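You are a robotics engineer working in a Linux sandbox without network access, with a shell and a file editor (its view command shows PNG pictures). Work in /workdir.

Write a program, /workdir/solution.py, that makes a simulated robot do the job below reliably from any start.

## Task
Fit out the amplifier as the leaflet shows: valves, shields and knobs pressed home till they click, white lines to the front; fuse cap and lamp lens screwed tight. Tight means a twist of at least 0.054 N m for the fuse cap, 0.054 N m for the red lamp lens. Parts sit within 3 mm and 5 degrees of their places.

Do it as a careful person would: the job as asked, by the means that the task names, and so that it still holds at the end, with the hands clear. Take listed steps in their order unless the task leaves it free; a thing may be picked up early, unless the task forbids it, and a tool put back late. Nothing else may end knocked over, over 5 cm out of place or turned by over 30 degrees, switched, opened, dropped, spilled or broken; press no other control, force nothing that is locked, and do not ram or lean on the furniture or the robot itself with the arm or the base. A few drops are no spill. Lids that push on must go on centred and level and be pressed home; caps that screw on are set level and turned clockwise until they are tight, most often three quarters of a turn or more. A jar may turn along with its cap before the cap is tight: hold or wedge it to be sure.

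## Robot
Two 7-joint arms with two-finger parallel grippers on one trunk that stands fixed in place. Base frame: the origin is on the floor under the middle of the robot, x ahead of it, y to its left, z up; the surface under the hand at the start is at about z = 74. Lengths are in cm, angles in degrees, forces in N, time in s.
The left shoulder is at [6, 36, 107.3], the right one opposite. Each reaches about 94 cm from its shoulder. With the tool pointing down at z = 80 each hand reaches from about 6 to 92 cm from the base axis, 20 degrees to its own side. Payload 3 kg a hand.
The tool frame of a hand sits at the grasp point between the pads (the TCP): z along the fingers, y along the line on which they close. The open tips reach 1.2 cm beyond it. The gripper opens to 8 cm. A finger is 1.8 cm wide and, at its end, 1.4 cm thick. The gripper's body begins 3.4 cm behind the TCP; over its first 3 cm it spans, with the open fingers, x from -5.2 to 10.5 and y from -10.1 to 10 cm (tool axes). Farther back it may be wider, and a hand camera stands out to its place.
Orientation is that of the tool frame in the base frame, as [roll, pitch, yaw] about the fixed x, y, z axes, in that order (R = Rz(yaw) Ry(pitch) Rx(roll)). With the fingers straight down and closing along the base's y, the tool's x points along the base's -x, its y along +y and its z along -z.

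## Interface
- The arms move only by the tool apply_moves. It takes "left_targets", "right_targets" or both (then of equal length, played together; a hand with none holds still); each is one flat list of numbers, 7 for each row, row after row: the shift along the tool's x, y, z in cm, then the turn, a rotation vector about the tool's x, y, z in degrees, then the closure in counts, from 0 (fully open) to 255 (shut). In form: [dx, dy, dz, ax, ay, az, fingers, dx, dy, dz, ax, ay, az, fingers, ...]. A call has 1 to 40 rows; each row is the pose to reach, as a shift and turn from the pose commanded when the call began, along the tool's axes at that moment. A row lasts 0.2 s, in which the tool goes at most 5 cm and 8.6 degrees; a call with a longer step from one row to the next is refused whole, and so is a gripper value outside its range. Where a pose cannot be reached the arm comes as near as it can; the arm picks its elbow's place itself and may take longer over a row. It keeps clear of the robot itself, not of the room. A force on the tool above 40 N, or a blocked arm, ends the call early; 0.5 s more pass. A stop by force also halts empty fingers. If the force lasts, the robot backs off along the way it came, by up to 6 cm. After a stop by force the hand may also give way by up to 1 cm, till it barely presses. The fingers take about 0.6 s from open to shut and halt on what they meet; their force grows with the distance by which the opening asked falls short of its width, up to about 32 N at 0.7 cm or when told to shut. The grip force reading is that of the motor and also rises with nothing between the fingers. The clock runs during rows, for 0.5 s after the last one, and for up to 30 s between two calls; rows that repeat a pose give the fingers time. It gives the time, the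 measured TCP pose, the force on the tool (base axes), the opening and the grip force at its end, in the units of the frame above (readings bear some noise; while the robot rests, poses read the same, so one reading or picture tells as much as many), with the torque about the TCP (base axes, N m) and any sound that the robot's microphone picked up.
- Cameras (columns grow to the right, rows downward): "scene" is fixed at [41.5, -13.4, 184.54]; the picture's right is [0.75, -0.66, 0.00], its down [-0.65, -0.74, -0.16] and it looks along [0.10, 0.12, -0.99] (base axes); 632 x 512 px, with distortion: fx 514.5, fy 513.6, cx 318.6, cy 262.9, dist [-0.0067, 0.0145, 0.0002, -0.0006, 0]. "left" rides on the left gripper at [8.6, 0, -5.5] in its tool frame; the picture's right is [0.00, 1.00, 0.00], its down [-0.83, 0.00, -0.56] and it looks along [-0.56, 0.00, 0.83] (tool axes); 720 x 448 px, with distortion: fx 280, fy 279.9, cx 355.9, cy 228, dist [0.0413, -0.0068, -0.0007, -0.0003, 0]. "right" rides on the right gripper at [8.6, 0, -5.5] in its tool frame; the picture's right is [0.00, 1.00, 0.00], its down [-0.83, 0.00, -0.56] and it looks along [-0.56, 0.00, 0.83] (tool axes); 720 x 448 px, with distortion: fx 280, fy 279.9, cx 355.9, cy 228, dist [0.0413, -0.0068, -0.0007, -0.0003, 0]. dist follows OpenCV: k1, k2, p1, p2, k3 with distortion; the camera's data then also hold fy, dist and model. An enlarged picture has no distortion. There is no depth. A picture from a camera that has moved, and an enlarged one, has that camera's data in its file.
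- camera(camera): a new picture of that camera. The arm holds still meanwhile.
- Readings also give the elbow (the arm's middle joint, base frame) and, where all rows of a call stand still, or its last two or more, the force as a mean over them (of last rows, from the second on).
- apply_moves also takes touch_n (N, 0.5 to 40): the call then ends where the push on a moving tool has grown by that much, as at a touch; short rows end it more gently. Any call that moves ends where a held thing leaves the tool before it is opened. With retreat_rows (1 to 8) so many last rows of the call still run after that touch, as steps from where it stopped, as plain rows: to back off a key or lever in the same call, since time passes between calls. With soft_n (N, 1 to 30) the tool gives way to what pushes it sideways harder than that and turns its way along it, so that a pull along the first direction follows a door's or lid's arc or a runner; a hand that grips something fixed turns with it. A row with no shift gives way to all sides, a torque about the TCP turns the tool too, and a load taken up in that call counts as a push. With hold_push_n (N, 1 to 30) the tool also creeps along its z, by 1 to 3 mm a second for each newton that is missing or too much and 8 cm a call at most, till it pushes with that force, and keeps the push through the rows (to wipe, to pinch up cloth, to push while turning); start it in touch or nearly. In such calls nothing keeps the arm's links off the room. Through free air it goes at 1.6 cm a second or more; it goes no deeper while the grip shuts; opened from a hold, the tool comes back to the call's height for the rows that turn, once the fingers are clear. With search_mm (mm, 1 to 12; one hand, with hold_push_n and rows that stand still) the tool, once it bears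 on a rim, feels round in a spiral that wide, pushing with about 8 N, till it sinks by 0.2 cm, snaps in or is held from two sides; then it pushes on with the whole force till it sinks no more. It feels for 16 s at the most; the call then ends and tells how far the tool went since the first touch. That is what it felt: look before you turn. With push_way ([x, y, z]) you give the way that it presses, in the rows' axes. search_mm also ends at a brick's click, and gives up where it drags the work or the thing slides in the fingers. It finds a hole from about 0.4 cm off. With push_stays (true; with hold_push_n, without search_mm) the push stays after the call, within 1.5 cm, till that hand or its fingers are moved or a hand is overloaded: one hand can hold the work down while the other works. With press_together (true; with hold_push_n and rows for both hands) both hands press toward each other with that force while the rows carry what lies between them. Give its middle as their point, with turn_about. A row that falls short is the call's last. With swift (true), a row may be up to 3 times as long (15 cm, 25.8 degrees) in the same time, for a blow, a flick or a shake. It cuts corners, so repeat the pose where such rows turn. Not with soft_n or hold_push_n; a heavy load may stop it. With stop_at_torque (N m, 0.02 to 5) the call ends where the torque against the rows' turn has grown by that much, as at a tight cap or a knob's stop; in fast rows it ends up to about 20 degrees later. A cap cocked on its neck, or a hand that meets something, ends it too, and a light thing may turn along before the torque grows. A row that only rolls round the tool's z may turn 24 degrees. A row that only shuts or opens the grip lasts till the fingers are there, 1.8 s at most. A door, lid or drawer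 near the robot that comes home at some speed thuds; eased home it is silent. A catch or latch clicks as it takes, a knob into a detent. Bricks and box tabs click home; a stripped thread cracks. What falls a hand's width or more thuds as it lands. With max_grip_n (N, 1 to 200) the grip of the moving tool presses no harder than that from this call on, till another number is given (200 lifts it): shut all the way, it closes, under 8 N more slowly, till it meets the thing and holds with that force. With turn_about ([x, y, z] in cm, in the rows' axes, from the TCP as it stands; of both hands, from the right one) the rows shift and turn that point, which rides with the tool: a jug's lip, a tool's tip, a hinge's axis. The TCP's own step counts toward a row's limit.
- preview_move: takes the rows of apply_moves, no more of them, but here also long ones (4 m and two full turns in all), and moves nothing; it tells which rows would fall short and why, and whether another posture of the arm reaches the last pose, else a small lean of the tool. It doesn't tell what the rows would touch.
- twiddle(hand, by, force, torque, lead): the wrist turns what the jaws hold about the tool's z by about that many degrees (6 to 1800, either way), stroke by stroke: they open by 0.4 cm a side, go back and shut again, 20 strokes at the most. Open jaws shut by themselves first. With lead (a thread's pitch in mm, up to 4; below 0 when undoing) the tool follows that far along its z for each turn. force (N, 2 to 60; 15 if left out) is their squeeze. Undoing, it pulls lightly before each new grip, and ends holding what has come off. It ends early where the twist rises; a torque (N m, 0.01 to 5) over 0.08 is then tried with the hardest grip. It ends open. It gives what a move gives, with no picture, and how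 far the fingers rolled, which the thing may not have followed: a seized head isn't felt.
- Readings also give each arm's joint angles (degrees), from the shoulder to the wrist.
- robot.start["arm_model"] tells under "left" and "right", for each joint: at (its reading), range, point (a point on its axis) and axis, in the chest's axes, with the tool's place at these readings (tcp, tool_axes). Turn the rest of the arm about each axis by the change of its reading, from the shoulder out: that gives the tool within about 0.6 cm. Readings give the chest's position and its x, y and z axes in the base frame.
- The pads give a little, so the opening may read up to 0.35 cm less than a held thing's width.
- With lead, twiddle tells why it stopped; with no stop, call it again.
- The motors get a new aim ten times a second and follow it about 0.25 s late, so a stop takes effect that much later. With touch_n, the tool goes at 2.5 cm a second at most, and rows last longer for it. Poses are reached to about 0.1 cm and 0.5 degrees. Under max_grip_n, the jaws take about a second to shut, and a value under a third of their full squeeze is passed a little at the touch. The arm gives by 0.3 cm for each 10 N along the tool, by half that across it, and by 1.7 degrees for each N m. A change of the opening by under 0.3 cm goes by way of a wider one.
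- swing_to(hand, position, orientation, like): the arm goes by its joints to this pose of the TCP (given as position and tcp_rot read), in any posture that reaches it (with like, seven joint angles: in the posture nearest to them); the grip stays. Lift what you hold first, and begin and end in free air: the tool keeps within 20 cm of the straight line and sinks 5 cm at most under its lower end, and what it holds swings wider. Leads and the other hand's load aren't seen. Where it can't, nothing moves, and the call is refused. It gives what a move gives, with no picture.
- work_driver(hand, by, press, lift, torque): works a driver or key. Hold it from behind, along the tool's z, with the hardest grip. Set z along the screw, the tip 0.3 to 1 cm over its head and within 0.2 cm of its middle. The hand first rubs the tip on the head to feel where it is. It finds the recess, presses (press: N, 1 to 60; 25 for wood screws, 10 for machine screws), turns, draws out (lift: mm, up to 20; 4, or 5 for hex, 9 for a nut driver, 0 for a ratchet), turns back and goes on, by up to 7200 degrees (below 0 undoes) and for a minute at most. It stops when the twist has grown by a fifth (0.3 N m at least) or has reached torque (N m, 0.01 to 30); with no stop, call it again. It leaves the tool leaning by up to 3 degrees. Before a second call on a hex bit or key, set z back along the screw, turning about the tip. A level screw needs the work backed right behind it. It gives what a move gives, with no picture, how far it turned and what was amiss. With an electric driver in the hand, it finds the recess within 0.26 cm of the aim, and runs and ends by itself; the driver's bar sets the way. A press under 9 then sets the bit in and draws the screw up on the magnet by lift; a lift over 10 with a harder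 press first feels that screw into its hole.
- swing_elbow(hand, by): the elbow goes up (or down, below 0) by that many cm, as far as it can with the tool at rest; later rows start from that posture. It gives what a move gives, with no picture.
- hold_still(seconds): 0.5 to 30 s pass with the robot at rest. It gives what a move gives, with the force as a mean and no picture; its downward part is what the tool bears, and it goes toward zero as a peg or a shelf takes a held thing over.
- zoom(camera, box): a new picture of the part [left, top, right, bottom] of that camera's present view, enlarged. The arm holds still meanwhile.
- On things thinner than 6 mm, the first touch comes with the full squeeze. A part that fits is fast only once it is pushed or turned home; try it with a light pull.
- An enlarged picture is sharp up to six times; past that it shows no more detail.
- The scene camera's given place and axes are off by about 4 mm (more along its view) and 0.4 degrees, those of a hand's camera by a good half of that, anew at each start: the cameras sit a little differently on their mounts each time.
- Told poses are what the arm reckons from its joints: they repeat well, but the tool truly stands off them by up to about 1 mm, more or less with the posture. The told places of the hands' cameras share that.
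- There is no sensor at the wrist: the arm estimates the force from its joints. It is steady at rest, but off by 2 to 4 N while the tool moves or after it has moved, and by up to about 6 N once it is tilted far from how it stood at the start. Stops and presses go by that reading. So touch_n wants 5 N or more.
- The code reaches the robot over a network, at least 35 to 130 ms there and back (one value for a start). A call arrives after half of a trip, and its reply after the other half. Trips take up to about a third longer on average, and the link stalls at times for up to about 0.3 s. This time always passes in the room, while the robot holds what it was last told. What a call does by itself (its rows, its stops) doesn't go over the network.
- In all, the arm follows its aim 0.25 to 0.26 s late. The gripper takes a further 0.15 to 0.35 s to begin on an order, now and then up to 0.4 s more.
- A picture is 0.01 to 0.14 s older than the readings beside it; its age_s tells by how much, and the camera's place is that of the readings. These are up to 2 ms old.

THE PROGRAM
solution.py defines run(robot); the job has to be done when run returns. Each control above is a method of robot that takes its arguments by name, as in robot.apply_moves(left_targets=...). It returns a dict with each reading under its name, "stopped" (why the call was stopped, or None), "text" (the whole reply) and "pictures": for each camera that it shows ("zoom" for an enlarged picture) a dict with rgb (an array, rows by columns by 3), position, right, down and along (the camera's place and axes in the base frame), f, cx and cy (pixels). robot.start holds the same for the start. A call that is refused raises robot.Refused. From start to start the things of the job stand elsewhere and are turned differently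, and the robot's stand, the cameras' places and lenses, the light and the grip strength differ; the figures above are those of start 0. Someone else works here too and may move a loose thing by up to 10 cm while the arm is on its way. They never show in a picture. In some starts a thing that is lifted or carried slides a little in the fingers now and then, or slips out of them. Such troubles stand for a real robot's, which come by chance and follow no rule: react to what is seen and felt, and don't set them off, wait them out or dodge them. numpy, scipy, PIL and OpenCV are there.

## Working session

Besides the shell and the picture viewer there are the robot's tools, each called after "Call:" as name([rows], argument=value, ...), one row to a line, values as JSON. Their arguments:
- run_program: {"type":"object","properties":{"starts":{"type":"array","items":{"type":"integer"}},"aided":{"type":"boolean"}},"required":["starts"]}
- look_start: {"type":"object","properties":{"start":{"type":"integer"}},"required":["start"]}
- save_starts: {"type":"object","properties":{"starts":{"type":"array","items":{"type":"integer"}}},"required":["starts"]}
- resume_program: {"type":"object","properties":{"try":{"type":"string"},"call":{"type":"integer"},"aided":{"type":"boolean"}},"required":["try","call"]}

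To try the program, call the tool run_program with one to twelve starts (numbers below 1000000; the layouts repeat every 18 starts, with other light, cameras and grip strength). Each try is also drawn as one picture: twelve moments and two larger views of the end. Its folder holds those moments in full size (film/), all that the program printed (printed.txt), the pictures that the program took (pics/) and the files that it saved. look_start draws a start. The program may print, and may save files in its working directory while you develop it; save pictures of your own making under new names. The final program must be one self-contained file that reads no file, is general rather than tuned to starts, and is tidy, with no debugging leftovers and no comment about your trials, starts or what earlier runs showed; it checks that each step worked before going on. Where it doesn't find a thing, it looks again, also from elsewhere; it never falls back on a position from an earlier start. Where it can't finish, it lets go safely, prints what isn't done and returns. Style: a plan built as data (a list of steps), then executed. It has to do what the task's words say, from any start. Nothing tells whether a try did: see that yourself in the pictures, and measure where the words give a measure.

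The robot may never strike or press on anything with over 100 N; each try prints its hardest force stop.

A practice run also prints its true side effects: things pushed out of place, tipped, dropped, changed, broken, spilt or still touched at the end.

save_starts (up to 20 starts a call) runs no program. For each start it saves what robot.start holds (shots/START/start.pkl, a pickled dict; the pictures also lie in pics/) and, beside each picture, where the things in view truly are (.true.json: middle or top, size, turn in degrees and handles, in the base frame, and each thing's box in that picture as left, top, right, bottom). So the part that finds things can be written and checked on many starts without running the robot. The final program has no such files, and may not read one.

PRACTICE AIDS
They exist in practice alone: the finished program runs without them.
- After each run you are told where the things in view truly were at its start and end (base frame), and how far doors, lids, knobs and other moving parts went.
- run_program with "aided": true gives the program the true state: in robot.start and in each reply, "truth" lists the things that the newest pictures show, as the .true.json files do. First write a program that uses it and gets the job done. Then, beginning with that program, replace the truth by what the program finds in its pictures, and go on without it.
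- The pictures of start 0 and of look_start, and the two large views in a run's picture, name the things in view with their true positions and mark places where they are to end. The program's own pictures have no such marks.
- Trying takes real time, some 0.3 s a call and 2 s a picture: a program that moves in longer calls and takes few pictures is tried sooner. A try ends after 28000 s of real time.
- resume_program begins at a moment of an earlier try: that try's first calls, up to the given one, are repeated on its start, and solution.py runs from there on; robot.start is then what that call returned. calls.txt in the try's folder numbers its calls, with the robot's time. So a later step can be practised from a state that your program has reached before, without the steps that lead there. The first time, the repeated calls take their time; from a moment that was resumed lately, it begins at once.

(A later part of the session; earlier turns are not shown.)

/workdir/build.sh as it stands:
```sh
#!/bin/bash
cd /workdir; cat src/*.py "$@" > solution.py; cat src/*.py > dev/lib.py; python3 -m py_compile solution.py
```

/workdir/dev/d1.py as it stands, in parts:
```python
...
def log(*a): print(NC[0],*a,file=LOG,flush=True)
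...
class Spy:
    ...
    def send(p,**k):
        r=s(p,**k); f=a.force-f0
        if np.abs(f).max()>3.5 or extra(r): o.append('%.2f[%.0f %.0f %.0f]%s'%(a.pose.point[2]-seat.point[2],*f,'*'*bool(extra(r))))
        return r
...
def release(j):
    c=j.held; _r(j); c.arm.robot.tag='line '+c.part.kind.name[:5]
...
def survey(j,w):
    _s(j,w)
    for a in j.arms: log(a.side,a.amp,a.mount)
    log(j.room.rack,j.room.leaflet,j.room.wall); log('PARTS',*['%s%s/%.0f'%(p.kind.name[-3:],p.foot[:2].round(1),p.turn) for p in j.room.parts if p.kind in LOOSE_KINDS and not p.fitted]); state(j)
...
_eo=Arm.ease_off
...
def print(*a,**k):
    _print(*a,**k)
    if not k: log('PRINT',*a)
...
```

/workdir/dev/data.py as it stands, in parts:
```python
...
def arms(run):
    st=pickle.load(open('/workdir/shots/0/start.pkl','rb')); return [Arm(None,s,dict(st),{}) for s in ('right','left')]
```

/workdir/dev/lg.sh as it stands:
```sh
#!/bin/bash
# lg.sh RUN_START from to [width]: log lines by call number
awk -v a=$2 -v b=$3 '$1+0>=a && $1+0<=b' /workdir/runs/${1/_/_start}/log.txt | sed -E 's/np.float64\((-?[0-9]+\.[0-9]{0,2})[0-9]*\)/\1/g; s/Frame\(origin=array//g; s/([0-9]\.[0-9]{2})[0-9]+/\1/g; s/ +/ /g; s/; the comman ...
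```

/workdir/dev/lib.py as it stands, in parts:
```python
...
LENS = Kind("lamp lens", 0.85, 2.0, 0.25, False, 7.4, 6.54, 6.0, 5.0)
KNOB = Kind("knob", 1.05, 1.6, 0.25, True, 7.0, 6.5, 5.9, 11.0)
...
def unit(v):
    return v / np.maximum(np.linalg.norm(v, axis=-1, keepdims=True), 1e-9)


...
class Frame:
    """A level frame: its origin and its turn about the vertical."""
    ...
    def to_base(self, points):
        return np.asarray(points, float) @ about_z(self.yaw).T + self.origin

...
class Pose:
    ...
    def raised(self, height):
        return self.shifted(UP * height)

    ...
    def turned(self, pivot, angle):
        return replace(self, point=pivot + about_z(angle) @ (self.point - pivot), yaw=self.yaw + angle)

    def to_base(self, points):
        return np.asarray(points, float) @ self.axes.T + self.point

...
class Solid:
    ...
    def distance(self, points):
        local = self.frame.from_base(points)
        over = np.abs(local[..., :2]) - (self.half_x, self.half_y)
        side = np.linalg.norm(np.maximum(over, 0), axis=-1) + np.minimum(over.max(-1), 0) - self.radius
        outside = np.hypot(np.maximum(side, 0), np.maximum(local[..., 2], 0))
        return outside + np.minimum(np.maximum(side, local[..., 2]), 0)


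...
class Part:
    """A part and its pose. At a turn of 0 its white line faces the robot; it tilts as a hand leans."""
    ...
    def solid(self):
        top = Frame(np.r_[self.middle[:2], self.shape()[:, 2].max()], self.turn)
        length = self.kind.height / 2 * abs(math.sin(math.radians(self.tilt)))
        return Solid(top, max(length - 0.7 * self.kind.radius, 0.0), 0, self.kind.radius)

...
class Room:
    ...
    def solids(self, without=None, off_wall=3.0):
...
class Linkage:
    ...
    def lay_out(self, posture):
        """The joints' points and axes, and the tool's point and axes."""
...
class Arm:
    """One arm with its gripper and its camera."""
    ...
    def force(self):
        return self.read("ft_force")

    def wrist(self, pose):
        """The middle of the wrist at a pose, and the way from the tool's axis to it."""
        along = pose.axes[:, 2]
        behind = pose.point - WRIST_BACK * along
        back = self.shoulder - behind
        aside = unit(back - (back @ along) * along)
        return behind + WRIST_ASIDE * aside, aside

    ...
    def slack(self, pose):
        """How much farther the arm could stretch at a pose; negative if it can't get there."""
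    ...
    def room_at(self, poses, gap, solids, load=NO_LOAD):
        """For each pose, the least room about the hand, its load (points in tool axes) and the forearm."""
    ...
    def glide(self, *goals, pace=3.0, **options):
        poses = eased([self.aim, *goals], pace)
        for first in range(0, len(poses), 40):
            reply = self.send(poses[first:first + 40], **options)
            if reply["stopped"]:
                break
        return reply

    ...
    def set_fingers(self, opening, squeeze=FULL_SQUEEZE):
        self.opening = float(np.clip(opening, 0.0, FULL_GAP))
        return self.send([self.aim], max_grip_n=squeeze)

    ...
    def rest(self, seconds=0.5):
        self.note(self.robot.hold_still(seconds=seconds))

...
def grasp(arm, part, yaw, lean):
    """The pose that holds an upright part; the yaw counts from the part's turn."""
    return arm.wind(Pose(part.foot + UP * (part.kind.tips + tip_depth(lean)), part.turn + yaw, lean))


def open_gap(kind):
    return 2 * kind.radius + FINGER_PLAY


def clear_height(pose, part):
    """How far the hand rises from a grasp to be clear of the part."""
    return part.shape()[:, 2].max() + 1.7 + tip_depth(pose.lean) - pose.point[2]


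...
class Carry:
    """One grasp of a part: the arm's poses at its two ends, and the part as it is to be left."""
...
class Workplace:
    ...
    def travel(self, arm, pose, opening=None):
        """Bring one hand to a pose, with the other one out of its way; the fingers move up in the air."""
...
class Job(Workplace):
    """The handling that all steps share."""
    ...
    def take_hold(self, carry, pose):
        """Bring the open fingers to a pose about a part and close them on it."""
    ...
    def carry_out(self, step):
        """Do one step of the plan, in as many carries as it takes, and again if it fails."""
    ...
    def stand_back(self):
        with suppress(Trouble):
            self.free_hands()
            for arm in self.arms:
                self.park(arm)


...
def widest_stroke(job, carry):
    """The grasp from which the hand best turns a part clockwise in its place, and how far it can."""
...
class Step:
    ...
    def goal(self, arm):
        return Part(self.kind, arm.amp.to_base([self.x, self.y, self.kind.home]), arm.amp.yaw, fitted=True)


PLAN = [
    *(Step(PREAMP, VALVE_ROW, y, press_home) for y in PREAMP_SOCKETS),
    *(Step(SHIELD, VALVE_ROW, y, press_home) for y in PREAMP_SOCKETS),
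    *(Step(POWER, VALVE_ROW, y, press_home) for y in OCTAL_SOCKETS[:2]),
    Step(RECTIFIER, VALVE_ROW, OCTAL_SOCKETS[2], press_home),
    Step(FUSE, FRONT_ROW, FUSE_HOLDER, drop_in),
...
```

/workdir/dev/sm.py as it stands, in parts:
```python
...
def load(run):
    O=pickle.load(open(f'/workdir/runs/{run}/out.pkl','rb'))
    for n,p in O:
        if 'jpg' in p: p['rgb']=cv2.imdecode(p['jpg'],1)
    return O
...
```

```bash
cd /workdir && cat src/27_room.py src/40_grasp.py; cat dev/d1.py
```

```text
# ---------------------------------------------------------------- what stands on the table

RACK_TOP = 1.8
RACK_PLACES = ([(PREAMP, a, 0.0, 1.1) for a in (0.0, 7.0, 14.0)]
               + [(POWER, a, 6.0, 0.4) for a in (5.8, 12.8)]
               + [(RECTIFIER, -1.2, 6.0, 0.4), (FUSE, -4.2, 0.0, 0.3)])
RACK_MIDDLE, RACK_HALF = (5.8, 3.0), (11.5, 5.6)

# Middle of the top (x, y, z), half length, half width and corner radius.
AMP_SOLIDS = ([((0, 0, DECK), 9.4, 16.8, 0), ((6.6, 0, 10.3), 0, 0, 1.75),
               ((6.5, 8.5, 11.0), 1.3, 3.3, 0), ((6.5, 8.5, 10.4), 2.5, 2.5, 0),
               ((6.5, -9.5, 12.0), 1.3, 4.2, 0), ((6.5, -9.5, 11.3), 2.5, 3.3, 0),
               ((FRONT_ROW, PILOT_LAMP, 7.4), 0, 0, 0.55),
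               ((FRONT_ROW, FUSE_HOLDER, 7.8), 0, 0, 0.6), ((FRONT_ROW, FUSE_HOLDER, 7.1), 0, 0, 0.9)]
              + [((VALVE_ROW, y, 7.1), 0, 0, 1.5) for y in PREAMP_SOCKETS + OCTAL_SOCKETS]
              + [((FRONT_ROW, y, 7.0), 0, 0, 0.3) for y in SHAFTS])
AMPLE_ROOM = 1.5
LEVEL_TILT = 91.0       # a part that lies flat dips a little toward its top
# Till it is seen, the wall on the left is taken to stand as near as the shoulder lets it.
NEAREST_WALL = Frame(np.array([60.0, 52.0, TABLE]))


@dataclass(frozen=True)
class Solid:
    """An upright block with rounded corners; its frame lies in the middle of its top."""
    frame: Frame
    half_x: float
    half_y: float
    radius: float

    def distance(self, points):
        local = self.frame.from_base(points)
        over = np.abs(local[..., :2]) - (self.half_x, self.half_y)
        side = np.linalg.norm(np.maximum(over, 0), axis=-1) + np.minimum(over.max(-1), 0) - self.radius
        outside = np.hypot(np.maximum(side, 0), np.maximum(local[..., 2], 0))
        return outside + np.minimum(np.maximum(side, local[..., 2]), 0)


@dataclass(eq=False)
class Part:
    """A part and its pose. At a turn of 0 its white line faces the robot; it tilts as a hand leans."""
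    kind: Kind
    foot: np.ndarray
    turn: float = 0.0
    tilt: float = 0.0
    fitted: bool = False

    @property
    def axes(self):
        return about_z(self.turn) @ about_y(-self.tilt)

    @property
    def middle(self):
        return self.to_base(UP * self.kind.height / 2)

    @property
    def top(self):
        return self.to_base(UP * self.kind.height)

    @property
    def upright(self):
        return self.tilt < 1

    @property
    def lying(self):
        return 30 < self.tilt < 150

    @property
    def level(self):
        return abs(self.tilt - LEVEL_TILT) < 6

    @property
    def solid(self):
        top = Frame(np.r_[self.middle[:2], self.shape()[:, 2].max()], self.turn)
        length = self.kind.height / 2 * abs(math.sin(math.radians(self.tilt)))
        return Solid(top, max(length - 0.7 * self.kind.radius, 0.0), 0, self.kind.radius)

    def shape(self, margin=0.0):
        return self.to_base(drum(self.kind.radius + margin, -margin, self.kind.height + margin))

    def to_base(self, points):
        return np.asarray(points, float) @ self.axes.T + self.foot

    def from_base(self, points):
        return (np.asarray(points, float) - self.foot) @ self.axes

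    def moved(self, shift, turn=0.0, tilt=0.0):
        """The same part, shifted, and turned and tilted about its middle."""
        part = replace(self, turn=self.turn + turn, tilt=self.tilt + tilt)
        return replace(part, foot=part.foot + self.middle - part.middle + shift)

    def reversed(self):
        return self.moved(0, 180, 180 - 2 * self.tilt)

    def resting(self, floor):
        borne = self.moved(0, 0, LEVEL_TILT - self.tilt) if self.level else self
        return self.moved(UP * (floor - borne.shape()[:, 2].min()))

    def take_pose(self, other):
        self.foot, self.turn, self.tilt = other.foot, other.turn, other.tilt

    def among(self, parts, within):
        return any(part.kind is self.kind and math.dist(part.middle, self.middle) < within for part in parts)


@dataclass
class Room:
    amp: Frame = None
    rack: Frame = None
    leaflet: Frame = None
    wall: Frame = NEAREST_WALL
    parts: list = field(default_factory=list)
    clutter: list = field(default_factory=list)

    def loose(self):
        return [part for part in self.parts if not part.fitted]

    def bases(self):
        """The solids that parts may rest on, beside the table."""
        return [Solid(self.amp.at(*AMP_SOLIDS[0][0]), *AMP_SOLIDS[0][1:]),
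                Solid(self.rack.at(*RACK_MIDDLE, RACK_TOP), *RACK_HALF, 0)]

    def floor(self, points):
        """The height of what lies under some points."""
        return np.max([np.where(base.distance(points * (1, 1, 0)) < 0, base.frame.origin[2], TABLE)
                       for base in self.bases()], 0)

    def admits(self, part):
        """Whether a further part can be at a pose."""
        top = part.solid.frame.origin
        return not part.among(self.parts, 1.8 * part.kind.radius) and all(s.distance(top) > 0 for s in self.solids())

    def shift_bases(self, amp, rack):
        """Note new places of the amplifier and the rack, and of the parts on them."""
        for base, old, new in zip(self.bases(), (self.amp, self.rack), (amp, rack)):
            for part in self.parts:
                if base.distance(part.middle * (1, 1, 0)) < 0:
                    part.foot, part.turn = new.to_base(old.from_base(part.foot)), part.turn + new.yaw - old.yaw
        self.amp, self.rack = amp, rack

    def solids(self, without=None, off_wall=3.0):
        solids = [Solid(self.wall.at(0, 20, 100), 120, 20 + off_wall, 0)] if self.wall else []
        if self.amp is None:
            return solids + [Solid(Frame(np.array([70.0, 0.0, TABLE + 18])), 40, 60, 0)]
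        solids += [Solid(self.amp.at(*top), *plan) for top, *plan in AMP_SOLIDS]
        solids += [part.solid for part in self.parts if part is not without]
        if self.rack:
            solids.append(self.bases()[1])
        if self.leaflet:
            solids += [Solid(self.leaflet.at(10 + 0.5 * (z - 2), 0, z), 10, 21.2, 0)
                       for z in (2, 4, 6, 9, 12, 16, 20, 24, 28)]
        return solids + self.clutter


def clearance(centres, radii, solids):
    """For each row of balls, the least room that is left to the table and to the solids."""
    room = np.minimum(centres[..., 2] - radii - TABLE, AMPLE_ROOM)
    low = centres[..., 2] - radii - AMPLE_ROOM
    for solid in solids:
        x, y, top = solid.frame.origin
        span = math.hypot(solid.half_x, solid.half_y) + solid.radius + AMPLE_ROOM + radii
        near = (low < top) & (np.abs(centres[..., 0] - x) < span) & (np.abs(centres[..., 1] - y) < span)
        room[near] = np.minimum(room[near], solid.distance(centres[near]) - radii[np.nonzero(near)[1]])
    return room.min(-1)


# ---------------------------------------------------------------- choosing grasps

YAW_STEP = 5.0
YAWS = np.arange(-180.0, 180.0, YAW_STEP)
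LEANS = np.arange(-45.0, 46.0, 5.0)
TIPPING_LEANS = np.arange(-60.0, 61.0, 5.0)
FINGER_PLAY = 0.9


def tip_depth(lean):
    """How far the fingertips reach below the grasp point."""
    return 1.2 * math.cos(math.radians(lean)) + 0.9 * abs(math.sin(math.radians(lean)))


def grasp(arm, part, yaw, lean):
    """The pose that holds an upright part; the yaw counts from the part's turn."""
    return arm.wind(Pose(part.foot + UP * (part.kind.tips + tip_depth(lean)), part.turn + yaw, lean))


def open_gap(kind):
    return 2 * kind.radius + FINGER_PLAY


def clear_height(pose, part):
    """How far the hand rises from a grasp to be clear of the part."""
    return part.shape()[:, 2].max() + 1.7 + tip_depth(pose.lean) - pose.point[2]


def grasp_ease(arm, part, solids):
    """For each yaw and lean, how easily the arm holds an upright part."""
    poses = [grasp(arm, part, yaw, lean) for yaw, lean in product(YAWS, LEANS)]
    return arm.ease(poses, open_gap(part.kind), solids).reshape(len(YAWS), len(LEANS))


def merit(first, second, lean):
    """How good a grasp is that has these eases at its two ends; 0 if it can't be."""
    least = np.minimum(first, second)
    worth = 1 + np.sqrt(np.maximum(least, 0)) + 0.15 * (first + second) - 0.011 * np.abs(lean)
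    return np.where(least > 0, worth, 0.0)


def easiest(marks):
    """For each lean, the index of the easiest yaw; of equals, the one that faces the front."""
    return np.argmax(marks - 0.0004 * np.abs(YAWS)[:, None], 0)


def sweeps(marks):
    """For each yaw and lean, how far the hand can turn clockwise from there with room to spare."""
    free = marks > 0.25
    going, sweep = free.copy(), np.zeros(marks.shape)
    for step in range(1, 25):
        going &= np.roll(free, step, 0)
        sweep += YAW_STEP * going
    return sweep


@dataclass
class Carry:
    """One grasp of a part: the arm's poses at its two ends, and the part as it is to be left."""
    arm: Arm
    part: Part
    pick: Pose
    place: Pose
    goal: Part
    opening: float
    merit: float
    sweep: float = 0.0      # how far the hand can turn the part clockwise at its goal


def best_carry(carries):
    return best_of((carry.merit, carry) for carry in carries if carry and carry.merit > 0)[1]


def plain_carry(arm, part, goal, room, turning=False):
    """The best way to bring an upright part to a goal."""
    kind, solids = part.kind, room.solids(part)
    here, there = grasp_ease(arm, part, solids), grasp_ease(arm, goal, solids)
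    sweep = sweeps(there)
    if turning:
        there = np.minimum(there, (sweep - 25) / 40)
    first, second = [easiest(merit(here, there, LEANS))] * 2 if kind.keyed else (easiest(here), easiest(there))
    columns = np.arange(len(LEANS))
    merits = merit(here[first, columns], there[second, columns], LEANS)
    j = np.argmax(merits)
    return Carry(arm, part, grasp(arm, part, YAWS[first[j]], LEANS[j]), grasp(arm, goal, YAWS[second[j]], LEANS[j]),
                 goal, open_gap(kind), merits[j], sweep[second[j], j])


def fouls(pose, part):
    """Whether the hand's body would touch the part that its fingers hold."""
    near, kind = part.from_base(pose.to_base(HAND_BODY[:, :3])), part.kind
    return np.any((np.hypot(near[:, 0], near[:, 1]) < kind.radius + 0.6)
                  & (np.abs(near[:, 2] - kind.height / 2) < kind.height / 2 + 0.6))


def width_at(part, yaw):
    """How much room a part takes between the fingers at a yaw from its turn."""
    kind, (along, across, _) = part.kind, np.abs(heading(yaw * part.lying))
    return min((2 * kind.radius + 2.4 * across) / (along + 1e-6), 2 * kind.radius * along + kind.height * across)


def awkward_carry(arm, part, room, opening):
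    """A way to lift a part out of an awkward place; the closing fingers may rake it in and swing it square."""
    kind, solids, dice = part.kind, room.solids(part), np.random.default_rng(0)
    gaps = np.linspace(opening, 2 * kind.radius, math.ceil(opening / 2 - kind.radius))
    yaws = [yaw for yaw in range(-180, 181) if width_at(part, yaw) + 0.8 < opening]
    low, high = (0.1, max(kind.radius - 0.3, 0.1)) if part.lying else (kind.tips, kind.tips + 0.55)

    def poses(yaw, lean, roll, aside, ahead, higher):
        """The pose in which the fingers come down, and that in which they then hold the part."""
        yaw, lean, tips = yaws[round((yaw + 1) / 2 * (len(yaws) - 1))], 45 * lean, low + abs(higher) * (high - low)
        roll *= min(math.degrees((tips + 0.2 * part.upright - 0.1) / (opening / 2 + 1.45)), 14 if part.lying else 5)
        play = max((opening - width_at(part, yaw) - (1.5 if part.lying else 0.7)) / 2, 0.0)
        if part.lying:
            square = 90 * round(yaw / 90) if abs(abs(yaw) - 90) < 28 else 180 * round(yaw / 180)
            share = 0.5 + 0.2 * ahead * math.cos(math.radians(yaw)) ** 2
            under = part.to_base(UP * kind.height * share) - UP * kind.radius
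        else:
            square = yaw
            under = part.middle - UP * kind.height / 2 + 0.35 * ahead * heading(part.turn + yaw)
        held = Pose(under + UP * (tips + tip_depth(lean)), part.turn + square, lean)
        point = held.point + play * aside * heading(part.turn + yaw + 90)
        return arm.wind(Pose(point, part.turn + yaw, lean, roll)), held

    def room_for(pick, room_about):
        return -9.0 if part.lying and fouls(pick, part) else min(room_about, 0.7 * arm.slack(pick) - 0.2)

    tries = dice.uniform(-1, 1, (4000, 6))
    for spread in 0.8 ** np.arange(14):
        picks = [poses(*values)[0] for values in tries]
        marks = np.array(list(map(room_for, picks, arm.room_at(picks, gaps, solids))))
        skews = np.abs(np.sin(np.radians([pick.yaw - part.turn for pick in picks]))) * part.lying
        order = np.argsort(np.abs(tries) @ (0, 0.1, 0.05, 0.05, 0.05, 0.05) + 0.3 * skews - np.minimum(marks, 0.6))
        mark, best = marks[order[0]], tries[order[:25]]
        if mark < -2.0:
            break
        jitter = dice.normal(size=(300, 6)) * (0.06, 0.13, 0.6, 0.3, 0.6, 0.3) * spread
        tries = np.clip(np.vstack([best, np.repeat(best, 12, 0) + jitter]), -1, 1)
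    return Carry(arm, part, *poses(*best[0]), replace(part), opening, mark)


def redirected(carry, goal, room, turns):
    """A carry with the same hold on its part, ending at a goal turned by the easiest of some angles."""
    arm = carry.arm
    hold, yaw = carry.goal.from_base(carry.place.point), carry.place.yaw - carry.goal.turn
    lean = carry.place.lean + math.cos(math.radians(yaw)) * (goal.tilt - carry.goal.tilt)
    ends = [goal.moved(0, turn) for turn in turns]
    poses = [arm.wind(Pose(end.to_base(hold), end.turn + yaw, lean)) for end in ends]
    marks = arm.ease(poses, carry.opening, room.solids(carry.part))
    i = np.argmax(marks - 0.0004 * np.abs([pose.yaw for pose in poses]))
    worth = merit(min(carry.merit, 1.0), marks[i], max(abs(lean), abs(carry.pick.lean)))
    return replace(carry, place=poses[i], goal=ends[i], merit=float(worth))


def tipping_carry(arm, part, goal, room):
    """The best way to take a fallen part across its upper end and tip it to a goal by leaning the hand."""
    kind, solids, carries = part.kind, room.solids(part), []
    upper = kind.tips + tip_depth(45.0)
    for side, lean in product((1, -1), TIPPING_LEANS):
        hold = UP * (upper if part.lying else kind.height - upper)
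        last_lean = lean + side * (goal.tilt - part.tilt)
        for end, end_lean in ((part, lean), (goal, last_lean)):
            lowest = end.shape()[:, 2].min() + 0.1 + tip_depth(end_lean)
            hold = end.from_base(np.maximum(end.to_base(hold), (-np.inf, -np.inf, lowest)))
        if abs(last_lean) <= TIPPING_LEANS[-1]:
            starts = [part.moved(0, turn) for turn in ([0] if part.lying else YAWS[::6])]
            picks = [arm.wind(Pose(start.to_base(hold), start.turn + 90 - 90 * side, lean)) for start in starts]
            mark, (pick, start) = best_of(zip(arm.ease(picks, open_gap(kind), solids), zip(picks, starts)))
            if mark > 0 and not fouls(pick, start):
                lift = Carry(arm, part, pick, pick, start, open_gap(kind), mark)
                carries.append(redirected(lift, goal, room, YAWS[::3]))
    return best_carry(carries)


def free_spots(room, part):
    """Places on the table, well apart and the roomiest first, at which a part can be set down."""
    points = room.amp.at(-8, -9, 0).to_base(grid(14, 33, 1.0)).reshape(-1, 3)
    space = np.min([solid.distance(points) - 0.8 * min(solid.frame.origin[2] - TABLE, 6.0)
                    for solid in room.solids(part)], 0)
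    spots = []
    while len(spots) < 11 and space.max() > 1.5:
        spots.append(points[space.argmax()])
        space[np.linalg.norm(points - spots[-1], axis=1) < 10] = 0
    return spots


def resting_places(room, part, tilts, turns=(0,)):
    """The part at some tilts and turns on the free spots."""
    kind, solids = part.kind, room.solids(part)
    goals = [Part(kind, spot, room.amp.yaw).moved(0, turn, tilt).resting(spot[2])
             for spot, tilt, turn in product(free_spots(room, part), tilts, turns)]
    return [goal for goal in goals if not goal.lying
            or min(solid.distance(goal.middle - UP * kind.radius) for solid in solids) > kind.height / 2 + 1]

# ---- dev hooks: log to log.txt, snaps to out.pkl
import pickle,traceback,time
np.set_printoptions(precision=2,suppress=True,linewidth=200)
TN={PREAMP:'small preamp valve',SHIELD:'valve shield',POWER:'black power valve',RECTIFIER:'red rectifier valve',FUSE:'fuse',CAP:'fuse cap',LENS:'red lamp lens',KNOB:'cream knob'}
LOG=open('log.txt','w'); OUT=[]; NC=[0]; LIMIT=[2000]; EY=[38]
def log(*a): print(NC[0],*a,file=LOG,flush=True)
def extra(r): return [l for l in r['text'].split('\n') if not l.startswith(('left_','right_','chest','clock','left joints','right joints','stops so far','hardest press')) and 'mean' not in l and l]
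class Spy:
    def __init__(s,r): s.r=r; s.start=r.start; s.Refused=r.Refused; s.last=None; s.tag=''
    def __getattr__(s,n):
        def f(**k):
            if NC[0]>LIMIT[0]: raise SystemError('watchdog')
            r=getattr(s.r,n)(**k); NC[0]+=1; s.last=r
            if n not in('camera','zoom') and extra(r): log('   !',extra(r))
            if 'left_elbow' in r and r['left_elbow'][1]>EY[0]+.5: EY[0]=r['left_elbow'][1]; log('  ELBOW',EY[0])
            return r
        return f
def keep(a,v,p):
    OUT.append((a.robot.tag+' %d'%NC[0],dict(jpg=cv2.imencode('.jpg',np.asarray(p['rgb']),[cv2.IMWRITE_JPEG_QUALITY,96,cv2.IMWRITE_JPEG_SAMPLING_FACTOR,cv2.IMWRITE_JPEG_SAMPLING_FACTOR_444])[1],f=v.focal[0],fy=v.focal[1],cx=v.centre[0],cy=v.centre[1],dist=v.dist,tcp=v.hand.point,R=v.hand.axes,gap=v.gap,mount=a.mount,side=a.side,truth=a.robot.last.get('truth'),amp=a.amp and (a.amp.origin,a.amp.yaw)))); return v
_l,_la=Arm.look,Arm.look_at
Arm.look=lambda a:keep(a,_l(a),a.robot.last['pictures'][a.side])
Arm.look_at=lambda a,*k:keep(a,_la(a,*k),a.robot.last['pictures']['zoom'])
def true(a,kind,near,tag):
    a.robot.tag=tag+' '+kind.name[:5]; a.look_at(a.pose.point-UP*(1+2*(kind.tips>3)) if tag!='after' else near,4.5)
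    a.robot.tag=''
    if 'truth' not in a.robot.last: return
    T=[t for t in a.robot.last['truth'] if t['name']==TN[kind] and np.hypot(*(np.array(t['centre'])-near)[:2])<3]
    if not T: T=[t for t in a.robot.camera(camera='scene')['truth'] if t['name']==TN[kind] and np.hypot(*(np.array(t['centre'])-near)[:2])<3]
    for t in T[:1]: log('  T',tag,'inhand',Frame(a.pose.point,a.pose.yaw).from_base(t['centre']),'dyaw %.0f'%wrap(t['yaw']+90-a.pose.yaw),'tilt',t['tilt'],'| vs',(t['centre']-near)[:2],'foot %.1f'%(t['foot_top_z'][0]-74),'turn %.0f'%wrap(t['yaw']+90))
_f=Job.fetch
def fetch(j,c):
    log('FETCH',c.part.kind.name,c.arm.side,'m%.1f'%c.merit,c.part.foot,'turn %.0f'%c.part.turn,'yaw %.0f>%.0f lean %.0f roll %.0f open %.1f'%(c.pick.yaw,c.place.yaw,c.pick.lean,c.pick.roll,c.opening),'tilt %.0f>%.0f'%(c.part.tilt,c.goal.tilt),'->',c.goal.foot,'t=%.0f'%c.arm.readings['clock'])
    c.arm.robot.tag='pre '+c.part.kind.name[:5]; r=_f(j,c); log('  gap' if r else '  REPLAN',c.arm.gap,c.arm.read('grip_force'),c.arm.read('joint angles').round()); return r
Job.fetch=fetch
_h=hover
def hover(j,c):
    _h(j,c); log('  joints',c.arm.read('joint angles').round()); true(c.arm,c.part.kind,c.goal.foot,'hover')
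_p=push_down
def push_down(a,seat,force,*k,**kw):
    s=a.send; o=[]; f0=a.force
    def send(p,**k):
        r=s(p,**k); f=a.force-f0
        if np.abs(f).max()>3.5 or extra(r): o.append('%.2f[%.0f %.0f %.0f]%s'%(a.pose.point[2]-seat.point[2],*f,'*'*bool(extra(r))))
        return r
    a.send=send
    try: r=_p(a,seat,force,*k,**kw)
    finally: del a.send
    log('  push',a.clicked,*o,'end %.2f'%(a.pose.point[2]-seat.point[2])); return r
_r=Job.release
def release(j):
    c=j.held; _r(j); c.arm.robot.tag='line '+c.part.kind.name[:5]
Job.release=release
_so=Arm.set_out
def set_out(a,g,gap,solids,*k):
    q=a.read('joint angles'); n=NC[0]; t=a.readings['clock']; c=_so(a,g,gap,solids,*k); s=a.linkage.strain(a.read('joint angles'),[a.aim,*c],solids)
    if NC[0]>n or s>.5: log('  SWING',a.side[0],q.round(),a.read('joint angles').round(),'%.0fs strain %.1f'%(a.readings['clock']-t,s))
    return c
Arm.set_out=set_out
_ti=Trouble.__init__
def _tinit(s,*a): _ti(s,*a); log('  RAISE',*a)
Trouble.__init__=_tinit
_s=Job.survey
def survey(j,w):
    _s(j,w)
    for a in j.arms: log(a.side,a.amp,a.mount)
    log(j.room.rack,j.room.leaflet,j.room.wall); log('PARTS',*['%s%s/%.0f'%(p.kind.name[-3:],p.foot[:2].round(1),p.turn) for p in j.room.parts if p.kind in LOOSE_KINDS and not p.fitted]); state(j)
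Job.survey=survey
def state(j,**k):
    r=j.room; OUT.append(('state',dict(k,amp=(r.amp.origin,r.amp.yaw),rack=(r.rack.origin,r.rack.yaw),leaflet=(r.leaflet.origin,r.leaflet.yaw),mounts={a.side:a.mount for a in j.arms},parts=[(p.kind.name,p.foot,p.turn,p.fitted) for p in r.parts],tilts=[p.tilt for p in r.parts])))
def P(p): return p and '%s%s turn %.0f tilt %.0f'%(p.kind.name[:6],p.middle,p.turn,p.tilt)
def truths(kind,near,d=4):
    return [(t['centre'],round(wrap(t['yaw']+90)),t['tilt']) for t in OUT[-1][1].get('truth') or [] if t['name']==TN[kind] and np.hypot(*(t['centre']-near)[:2])<d]
_ex=Job.examine
def examine(j,g):
    state(j,guess=(g.kind.name,g.foot,g.turn,g.tilt)); j.arms[0].robot.tag='exam'; s,p=_ex(j,g); log('  EXAMINE',len(OUT),P(g),'=> %.2f'%s,P(p),truths(g.kind,g.middle)); return s,p
Job.examine=examine
_lg=Job.look_again
def look_again(j):
    state(j); j.arms[0].robot.tag='again'; v=_lg(j); log('  AGAIN',len(OUT),[a.amp for a in j.arms],j.room.rack); return v
Job.look_again=look_again
_m=match
def match(v,p,r,reach):
    s,q=_m(v,p,r,reach)
    if reach==.8: log('  sight %.2f'%s,q.foot-p.foot)
    return s,q
_stu=Job.sight_turn
def sight_turn(j,a,p):
    t=_stu(j,a,p); log('  TURN',t,a.clicked,truths(p.kind,p.foot,1.5)); return t
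Job.sight_turn=sight_turn
_tg=Arm.tug
def tug(a):
    t=_tg(a); log('  TUG',t); return t
Arm.tug=tug
_eo=Arm.ease_off
def ease_off(a):
    f=a.force; g=a.pose.point-a.aim.point; _eo(a); log('  ease',g,f.round(),a.force.round())
Arm.ease_off=ease_off
_print=print
def print(*a,**k):
    _print(*a,**k)
    if not k: log('PRINT',*a)
_run=run
def run(robot):
    try: _run(Spy(robot))
    except Exception as e: log(traceback.format_exc()); _print('CRASH',repr(e))
    finally: import resource; u=resource.getrusage(0); log('MEM',u.ru_maxrss//1024,'CPU',round(u.ru_utime)); pickle.dump(OUT,open('out.pkl','wb'))
```

```bash
cd /workdir/dev && cat data.py && cat > t50.py <<'E'
import pickle,sys
from lib import *
np.set_printoptions(precision=2,suppress=True,linewidth=200)
out=pickle.load(open('../runs/031_start62/out.pkl','rb'))
st=[o for t,o in out if t=='state'][0]
import glob
start=pickle.load(open(sorted(glob.glob('../shots/*/start.pkl'))[0],'rb'))
arm=Arm(None,'right',dict(start),None)
amp=Frame(*st['amp']); print(amp, st['leaflet'])
room=Room(amp,Frame(*st['rack']),Frame(*st['leaflet']),None)
room.parts=[Part(s.kind,amp.to_base([s.x,s.y,s.kind.home]),0,fitted=True) for s in PLAN[:11]]
q=[19,64,-3,76,19,10,-20]
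pts,axes,tcp,R=arm.linkage.lay_out(q)
print(pts,axes,tcp,sep='\n')
lens=Part(LENS,np.array([83.9,-14.9,74]))
pose=grasp(arm,lens,20,30); print(pose,arm.wrist(pose),arm.slack(pose),arm.room_at([pose],2.6,room.solids()))
w,aside=arm.wrist(pose); across=np.cross(aside,pose.axes[:,2]); print('across',across)
rect=room.parts[8]
print('rect top',rect.top)
for s in (-1,1):
    for far in (0,9):
        print(s,far,'model',rect.solid.distance(w+far*unit(arm.shoulder-w)+7*s*across)-6,'true',rect.solid.distance(pts[5]-far*axes[4]*np.sign(axes[4][0])+7*s*axes[5])-6)
d=rect.top-pts[5]; print('rect top in wrist frame: along j6',d@axes[5],'along forearm',d@axes[4],'third',d@np.cross(axes[4],axes[5]))
E
OMP_NUM_THREADS=1 python3 t50.py
```

```text
import pickle,cv2,numpy as np,glob,functools
from scipy.spatial.transform import Rotation as Ro
from lib import *
np.set_printoptions(precision=2,suppress=True,linewidth=200)
K={k.name:k for k in (PREAMP,SHIELD,POWER,RECTIFIER,FUSE,CAP,LENS,KNOB)}
TN={PREAMP:'small preamp valve',SHIELD:'valve shield',POWER:'black power valve',RECTIFIER:'red rectifier valve',FUSE:'fuse',CAP:'fuse cap',LENS:'red lamp lens',KNOB:'cream knob'}
@functools.lru_cache(4)
def raw(run): return pickle.load(open(f"/workdir/runs/{run.replace('_','_start')}/out.pkl",'rb'))
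def runs(p): return sorted(f.split('/')[-2].replace('start','') for f in glob.glob(f'/workdir/runs/{p}_start*/out.pkl'))
def mkview(p,mount=None):
    r,pi,y=Ro.from_matrix(p['R']).as_euler('xyz',degrees=True)
    v=View(dict(p,rgb=cv2.imdecode(p['jpg'],1)),Pose(p['tcp'],wrap(y+180),pi,wrap(r+180)),p['gap'],p['mount'] if mount is None else mount); v.p=p; return v
def room_of(s):
    return Room(Frame(*s["amp"]),Frame(*s["rack"]),Frame(*s["leaflet"]),Frame(*s["amp"]).at(0,59.5,0),[Part(K[n],f,t,0.,ft) for n,f,t,ft in s['parts']])
def show(v,s=1):
    return cv2.resize(np.clip(v.pixels*v.gain*150,0,255).astype(np.uint8),None,fx=s,fy=s,interpolation=cv2.INTER_AREA)
def arms(run):
    st=pickle.load(open('/workdir/shots/0/start.pkl','rb')); return [Arm(None,s,dict(st),{}) for s in ('right','left')]
Frame(origin=array([66.  ,  9.  , 74.02]), yaw=np.float64(-0.09388667494770725)) (array([88.64,  4.97, 74.  ]), np.float64(-2.0))
[[  6.01 -36.   107.29]
 [  6.01 -36.   107.29]
 [ 32.87 -26.75 121.14]
 [ 36.42 -25.98 113.74]
 [ 66.33 -17.64  89.67]
 [ 66.33 -17.64  89.67]
 [ 79.16 -16.12  84.68]]
[[ 0.    0.    1.  ]
 [-0.33  0.95  0.  ]
 [ 0.85  0.29  0.44]
 [-0.3   0.95 -0.05]
 [ 0.62  0.16 -0.76]
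 [-0.05  0.98  0.16]
 [ 0.48  0.17 -0.86]]
[ 83.94 -14.42  76.06]
Pose(point=array([ 83.9 , -14.9 ,  75.74]), yaw=20.0, lean=30, roll=0.0) (array([ 66.69, -19.99,  89.3 ]), array([-0.85, -0.18, -0.5 ])) 6.601968652392955 [0.59]
across [ 0.24 -0.97 -0.06]
rect top [65.38 -5.1  88.32]
-1 0 model 0.7575228163732239 true 11.979546047193786
-1 9 model 6.612705180901713 true 15.047851599505229
1 0 model 14.381968740184078 true -1.1334131048978913
1 9 model 17.177355710050477 true 5.827608779184818
rect top in wrist frame: along j6 12.178299009993413 along forearm 2.4599056684541094 third -2.3644350890287633
```

```bash
cd /workdir && dev/lg.sh 031_63 1040 1446 200 | grep -v "SWING\|joints"; dev/lg.sh 031_63 120 175 200
```

```text
1054 gap 1.97 35.5 [ 3. 49. 10. 96. -13. 37. -185.]
1084 ! ['heard: snap']
1086 push True -0.10[-1 -1 4]* -0.10[-1 -1 6] -0.10[-2 -3 8] end -0.10
1087 ! ['heard: pop']
1087 ease [-0.05 -0.01 0.44] [-2. -2. 8.] [-1. 0. 2.]
1093 TURN 0.49 False []
1098 ! ['heard: snap']
1099 ! ['heard: pop']
1106 ! ['heard: snap']
1108 push True 0.12[-1 -1 4] 0.04[-1 -2 5]* 0.04[-3 -4 8] 0.04[-4 -4 10] end 0.04
1109 ease [0.01 0. 0.54] [-5. -3. 9.] [-2. 0. 3.]
1110 ! ['heard: pop']
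1116 TURN -0.50 False []
1136 ! ['heard: snap']
1138 push True -0.05[-0 -2 5]* -0.05[-1 -3 7] -0.05[-2 -4 11] end -0.05
1139 ease [0.07 0. 0.45] [-3. -3. 10.] [-2. -0. 4.]
1147 TURN 0.24 True []
1147 FETCH knob right m2.2 [ 69.65 -11.3 74. ] turn -49 yaw 91>-65 lean 10 roll 0 open 3.0 tilt 0>0 -> [ 44.33 -26.04 74.04] t=1783
1150 REPLAN 3.04 0.0 [ 26. 44. -6. 94. 6. 42. -74.]
1150 FETCH knob right m2.2 [ 69.61 -11.2 74. ] turn -61 yaw 89>-65 lean 10 roll 0 open 3.0 tilt 0>0 -> [ 44.33 -26.04 74.04] t=1797
1159 gap 1.98 35.1 [ 18. 49. 2. 95. 15. 34. -82.]
1171 push False -0.10[0 1 6] end -0.10
1173 FETCH knob right m2.0 [ 44.33 -26.04 74.04] turn 145 yaw -25>190 lean 0 roll 0 open 3.0 tilt 0>0 -> [59.06 8.91 79.91] t=1837
1184 gap 1.97 35.6 [ 25. 22. -6. 153. 20. 6. 23.]
1214 ! ['heard: snap']
1216 push True 0.02[-0 -2 1]* 0.02[-3 -3 7] end 0.02
1217 ! ['heard: pop']
1217 ease [0.01 0. 0.41] [-3. -2. 8.] [-0. -1. 2.]
1224 TURN -4.07e-15 False []
1238 ! ['heard: snap']
1240 push True 0.03[-1 1 4]* 0.03[-2 1 6] 0.02[-3 0 10] end 0.02
1241 ! ['heard: pop']
1241 ease [-0.03 -0.01 0.52] [-2. -2. 11.] [-1. 0. 3.]
1242 ! ['heard: snap']
1248 TURN 0.49 True []
1248 FETCH knob right m2.3 [ 55.85 -14.75 74. ] turn -38 yaw -68>0 lean 0 roll 0 open 3.0 tilt 0>0 -> [ 44.3 -23.04 74.04] t=1937
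1251 REPLAN 3.01 0.0 [ 54. 33. -28. 126. 34. 28. 67.]
1251 FETCH knob right m2.3 [ 56.05 -14.77 74. ] turn -26 yaw -66>0 lean 0 roll 0 open 3.0 tilt 0>0 -> [ 44.3 -23.04 74.04] t=1947
1265 gap 1.95 36.2 [ 52. 38. -26. 124. 36. 26. 63.]
1275 push False -0.02[-0 0 6] end -0.02
1277 FETCH knob right m1.9 [ 44.3 -23.04 74.04] turn 40 yaw 25>-15 lean 5 roll 0 open 3.0 tilt 0>0 -> [59.06 4.21 79.91] t=1983
1291 gap 1.98 35.9 [ 28. 23. -1. 152. 42. -0. -39.]
1320 ! ['heard: snap']
1322 push True 0.03[-0 -0 2]* 0.03[-1 -0 6] 0.02[-3 -2 8] end 0.02
1323 ease [ 0.08 -0.03 0.41] [-2. -1. 8.] [-1. -1. 4.]
1324 ! ['heard: pop']
1329 TURN -2.00 False []
1348 ! ['heard: snap']
1350 push True 0.03[-0 -1 4]* 0.03[-2 -2 8] 0.02[-3 -2 9] end 0.02
1351 ! ['heard: pop']
1351 ease [ 0.01 -0.01 0.52] [-2. -2. 10.] [ 0. -0. 3.]
1358 TURN 0.49 False []
1377 ! ['heard: snap']
1379 push True 0.10[-1 0 4] 0.01[-2 -0 5]* 0.01[-2 -0 8] 0.01[-4 -1 10] end 0.01
1380 ! ['heard: pop']
1380 ease [0.08 0.02 0.51] [-4. -2. 9.] [-1. -0. 3.]
1387 TURN 0.99 False []
1407 ! ['heard: snap']
1409 push True 0.12[-1 0 6] 0.11[-1 0 7] 0.01[-1 -1 9]* 0.01[-2 -2 11] 0.01[-3 -3 15] end 0.01
1410 ! ['heard: pop']
1410 ease [ 0.07 -0.04 0.66] [-2. -4. 14.] [-1. 1. 5.]
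1417 TURN -1.00 False []
1428 ! ['heard: snap']
1429 ! ['heard: pop']
1435 ! ['heard: snap']
1437 push True 0.03[1 1 2]* 0.02[-0 -1 5] 0.02[-1 -2 6] end 0.02
1438 ease [0.04 0. 0.37] [-0. -2. 6.] [-3. -2. 5.]
1445 TURN -1.00 True []
1446 PRINT All parts are fitted.
1446 MEM 314 CPU 99
120 push True 0.40[0 0 6] 0.33[-0 1 7] 0.22[-1 1 9] 0.18[-1 1 10] -0.07[0 0 8]* -0.08[-1 1 10] -0.09[-2 1 14] end -0.09
121 ease [ 0.07 -0.06 0.66] [-3. -2. 14.] [-2. -2. 3.]
125 SWING l [ 18. 25. -6. 115. 4. 40. -75.] [ 15. -7. -4. 134. -1. 52. -35.] 5s strain 0.0
129 TURN -2.73 True []
141 ! ['heard: pop']
148 ! ['heard: snap']
150 push True 0.65[0 1 4] 0.62[-0 1 6] 0.56[-2 2 9] 0.45[-2 2 11] 0.41[-3 2 12] 0.15[-2 2 10]* 0.08[-2 2 11] 0.08[-4 2 14] end 0.08
151 ease [-0.01 -0.04 0.58] [-4. -0. 12.] [-0. -1. 4.]
158 TURN 0.98 True []
158 FETCH preamp valve left m2.2 [67.48 38.13 75.1 ] turn -28 yaw -123>-95 lean -10 roll 0 open 3.0 tilt 0>0 -> [65.36 17.73 79.74] t=266
159 ELBOW 39.8
161 sight 1.49 [ 0.08 -0.08 0. ]
172 gap 2.06 36.1 [ -13. 36. 10. 114. -32. 27. -100.]
```

```bash
cd /workdir && cat > dev/x15.py <<'E'

# knob pop experiment
def exp_push(arm, seat, force, extra_steps):
    arm.rest()
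    idle, clicked, since = arm.force[2], arm.clicked, 0
    for _ in range(30):
        h = arm.pose.point[2] - seat.point[2]
        since += arm.clicked > clicked
        if h < -1 or since > extra_steps or arm.force[2] - idle > force or arm.send([arm.aim.raised(-0.15)])["stopped"]:
            break
def _run(robot):
    job = Job(robot); LIMIT[0] = 900
    job.survey([step.kind for step in PLAN])
    n = 0
    for step in (PLAN[-5], PLAN[-3], PLAN[-1]):
        job.carry_out(step)
        part = job.parts_of[step]
        arm = job.arms[0]
        carry = Carry(arm, part, None, None, step.goal(arm), open_gap(KNOB), 1)
        start, sweep = widest_stroke(job, carry)
        for share in (0.2, 0.8):
            pose = start.turned(carry.goal.foot, -share * sweep)
            carry.pick = carry.place = pose
            job.travel(arm, pose.raised(clear_height(pose, carry.goal)), open_gap(KNOB))
            for k in range(5):
                v = n % 5; n += 1
                job.take_hold(carry, pose)
                arm.glide(pose.raised(0.7), pose.raised(0.45), pace=0.5)
                was = arm.clicked
                exp_push(arm, pose, 11.0, (2, 0, 0, 1, 2)[v])
                c0 = arm.clicked; give = arm.pose.point - arm.aim.point
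                if v in (0, 2): _eo(arm)
                if v == 4:
                    arm.send([arm.aim.raised(s * max(give[2] - 0.22, 0)) for s in np.linspace(0.2, 1, 5)])
                c1 = arm.clicked
                arm.set_fingers(open_gap(KNOB))
                c2 = arm.clicked
                log('EXP', v, int(was), int(c0), int(c1), int(c2), give, 'sunk %.2f' % (arm.pose.point[2] - pose.point[2]))
            n += 1
            job.release()
    job.stand_back()
E
./build.sh dev/d1.py dev/x15.py && export OMP_NUM_THREADS=1 && FAST=1 timeout 200 python3 dev/mock.py 4 2>&1 | tail -3; sed -n 1,200p dev/mock.py | grep -n "solution\|chdir" 
```

```text
4 clock 648 {'swings': 1, 'wall': 16.7, 'over': {}} MB 227
1:# kinematic smoke test of solution.py: mock.py LAYOUT [drop probability] [seed]
5:n=int(sys.argv[1]); PD=float((sys.argv+[0])[2]); rng=np.random.default_rng(int(sys.argv[-1]) if len(sys.argv)>3 else n); os.makedirs(f'/tmp/mock{n}',exist_ok=True); os.chdir(f'/tmp/mock{n}')
7:import solution as S, world
```

Call:
run_program(starts=[63,62,60], aided=true)

```text
start 63: the program ran to its end; ended at 216 s after 123 calls; force stops 0; side effects: none; picture: runs/032_start63/film.png
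truly, at the start (base frame, cm): fuse middle [57.9, 43.3, 75.9], turned -119.0 degrees; small preamp valve middle [61.6, 41.3, 77.7], turned -119.0 degrees; valve shield middle [77.6, -11.8, 76.9], turned -127.0 degrees; small preamp valve middle [67.7, 37.9, 77.7], turned -119.0 degrees; valve shield middle [77.6, -17.6, 76.9], turned -78.0 degrees; small preamp valve middle [73.9, 34.6, 77.7], turned -119.0 degrees; valve shield middle [78.1, -29.8, 76.9], turned -97.0 degrees; black power valve middle [69.5, 43.8, 79.5], turned -119.0 degrees; black power valve middle [75.7, 40.4, 79.5], turned -119.0 degrees; red rectifier valve middle [63.4, 47.1, 78.7], turned -119.0 degrees; cream knob middle [47.2, -8.7, 74.8], turned -77.0 degrees; cream knob middle [56.0, -14.7, 74.8], turned -118.0 degrees; cream knob middle [71.5, -21.7, 74.8], turned -54.0 degrees; cream knob middle [69.6, -11.2, 74.8], turned -149.0 degrees; cream knob middle [65.3, -25.0, 74.8], turned -119.0 degrees; fuse cap middle [47.2, -1.4, 75.0], turned 68.0 degrees
truly, at the end (base frame, cm): small preamp valve middle [61.6, 41.3, 77.7], turned -119.0 degrees; valve shield middle [77.6, -11.8, 76.9], turned -127.0 degrees; small preamp valve middle [67.7, 37.9, 77.7], turned -119.0 degrees; valve shield middle [77.6, -17.6, 76.9], turned -78.0 degrees; small preamp valve middle [73.9, 34.6, 77.7], turned -119.0 degrees; valve shield middle [78.1, -29.8, 76.9], turned -97.0 degrees; black power valve middle [75.7, 40.4, 79.5], turned -119.0 degrees; red rectifier valve middle [63.4, 47.1, 78.7], turned -119.0 degrees; cream knob middle [59.1, 23.0, 80.7], turned -90.0 degrees; cream knob middle [56.0, -14.7, 74.8], turned -118.0 degrees; cream knob middle [71.5, -21.7, 74.8], turned -54.0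 degrees; cream knob middle [69.6, -11.2, 74.8], turned -149.0 degrees; cream knob middle [65.3, -25.0, 74.8], turned -119.0 degrees; fuse cap middle [47.2, -1.4, 75.0], turned 68.0 degrees; red lamp lens middle [45.8, -24.2, 75.0], turned 82.0 degrees; amplifier chassis middle [66.0, 9.0, 80.0], turned -90.0 degrees
CRASH AttributeError("'NoneType' object has no attribute 'turned'")

start 62: the program ran to its end; ended at 290 s after 175 calls; force stops 0; side effects: none; picture: runs/032_start62/film.png
truly, at the start (base frame, cm): fuse middle [62.8, 34.9, 75.9], turned -91.0 degrees; small preamp valve middle [67.0, 34.9, 77.7], turned -91.0 degrees; valve shield middle [79.2, -15.0, 76.9], turned -59.0 degrees; small preamp valve middle [74.0, 34.8, 77.7], turned -91.0 degrees; valve shield middle [88.7, -20.2, 76.9], turned -114.0 degrees; small preamp valve middle [81.0, 34.7, 77.7], turned -91.0 degrees; valve shield middle [79.1, -30.8, 76.9], turned -86.0 degrees; black power valve middle [72.9, 40.8, 79.5], turned -91.0 degrees; black power valve middle [79.9, 40.7, 79.5], turned -91.0 degrees; red rectifier valve middle [65.9, 40.9, 78.7], turned -91.0 degrees; cream knob middle [69.3, -12.5, 74.8], turned -67.0 degrees; cream knob middle [50.0, -12.7, 74.8], turned 121.0 degrees; cream knob middle [57.6, -25.2, 74.8], turned -80.0 degrees; cream knob middle [60.1, -14.3, 74.8], turned -97.0 degrees; cream knob middle [79.2, -23.3, 74.8], turned 108.0 degrees; fuse cap middle [88.1, -27.1, 75.0], turned -54.0 degrees
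truly, at the end (base frame, cm): fuse middle [62.8, 34.9, 75.9], turned -91.0 degrees; small preamp valve middle [67.0, 34.9, 77.7], turned -91.0 degrees; valve shield middle [79.2, -15.0, 76.9], turned -59.0 degrees; small preamp valve middle [74.0, 34.8, 77.7], turned -91.0 degrees; valve shield middle [88.7, -20.2, 76.9], turned -114.0 degrees; small preamp valve middle [81.0, 34.7, 77.7], turned -91.0 degrees; valve shield middle [79.1, -30.8, 76.9], turned -86.0 degrees; black power valve middle [79.9, 40.7, 79.5], turned -91.0 degrees; red rectifier valve middle [65.9, 40.9, 78.7], turned -91.0 degrees; cream knob middle [69.3, -12.5, 74.8], turned -67.0 degrees; cream knob middle [50.0, -12.7, 74.8], turned 121.0 degrees; cream knob middle [57.6, -25.2, 74.8], turned -80.0 degrees; cream knob middle [59.1, 23.0, 80.7], turned -89.0 degrees; cream knob middle [79.2, -23.3, 74.8], turned 108.0 degrees; fuse cap middle [88.1, -27.1, 75.0], turned -54.0 degrees; red lamp lens middle [84.0, -14.9, 75.0], turned -121.0 degrees
CRASH AttributeError("'NoneType' object has no attribute 'turned'")

start 60: the program ran to its end; ended at 949 s after 761 calls; force stops 0; side effects: none; picture: runs/032_start60/film.png
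truly, at the start (base frame, cm): fuse middle [57.9, 26.5, 75.9], turned -77.0 degrees; small preamp valve middle [62.0, 27.4, 77.7], turned -77.0 degrees; valve shield middle [84.6, -26.4, 76.9], turned -76.0 degrees; small preamp valve middle [68.8, 29.0, 77.7], turned -77.0 degrees; valve shield middle [70.2, -33.5, 76.9], turned -102.0 degrees; small preamp valve middle [75.7, 30.5, 77.7], turned -77.0 degrees; valve shield middle [85.4, -31.8, 76.9], turned -147.0 degrees; black power valve middle [66.4, 34.6, 79.5], turned -77.0 degrees; black power valve middle [73.2, 36.1, 79.5], turned -77.0 degrees; red rectifier valve middle [59.5, 33.0, 78.7], turned -77.0 degrees; cream knob middle [51.9, -21.6, 74.8], turned -115.0 degrees; cream knob middle [47.6, -18.6, 74.8], turned -76.0 degrees; cream knob middle [49.1, -31.1, 74.8], turned -89.0 degrees; cream knob middle [59.0, -25.3, 74.8], turned -111.0 degrees; cream knob middle [73.3, -20.8, 74.8], turned -3.0 degrees; fuse cap middle [54.3, -33.2, 75.0], turned 79.0 degrees
truly, at the end (base frame, cm): fuse middle [57.9, 26.5, 75.9], turned -77.0 degrees; valve shield middle [84.6, -26.4, 76.9], turned -76.0 degrees; small preamp valve middle [68.8, 29.0, 77.7], turned -77.0 degrees; valve shield middle [70.2, -33.5, 76.9], turned -102.0 degrees; small preamp valve middle [75.7, 30.5, 77.7], turned -77.0 degrees; valve shield middle [85.4, -31.8, 76.9], turned -147.0 degrees; red rectifier valve middle [59.5, 33.0, 78.7], turned -77.0 degrees; cream knob middle [59.1, 3.6, 80.7], turned -92.0 degrees; cream knob middle [59.1, 13.0, 80.7], turned -91.0 degrees; cream knob middle [49.1, -31.1, 74.8], turned -89.0 degrees; cream knob middle [59.1, -5.8, 80.7], turned -94.0 degrees; cream knob middle [73.3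, -20.8, 74.8], turned -3.0 degrees; fuse cap middle [54.3, -33.2, 75.0], turned 79.0 degrees; red jack plug middle [61.2, -43.3, 74.7], turned -90.0 degrees; valve rack middle [67.0, 31.6, 74.9], turned -77.0 degrees; red jack plug middle [61.2, -47.7, 74.7], turned -90.0 degrees
```

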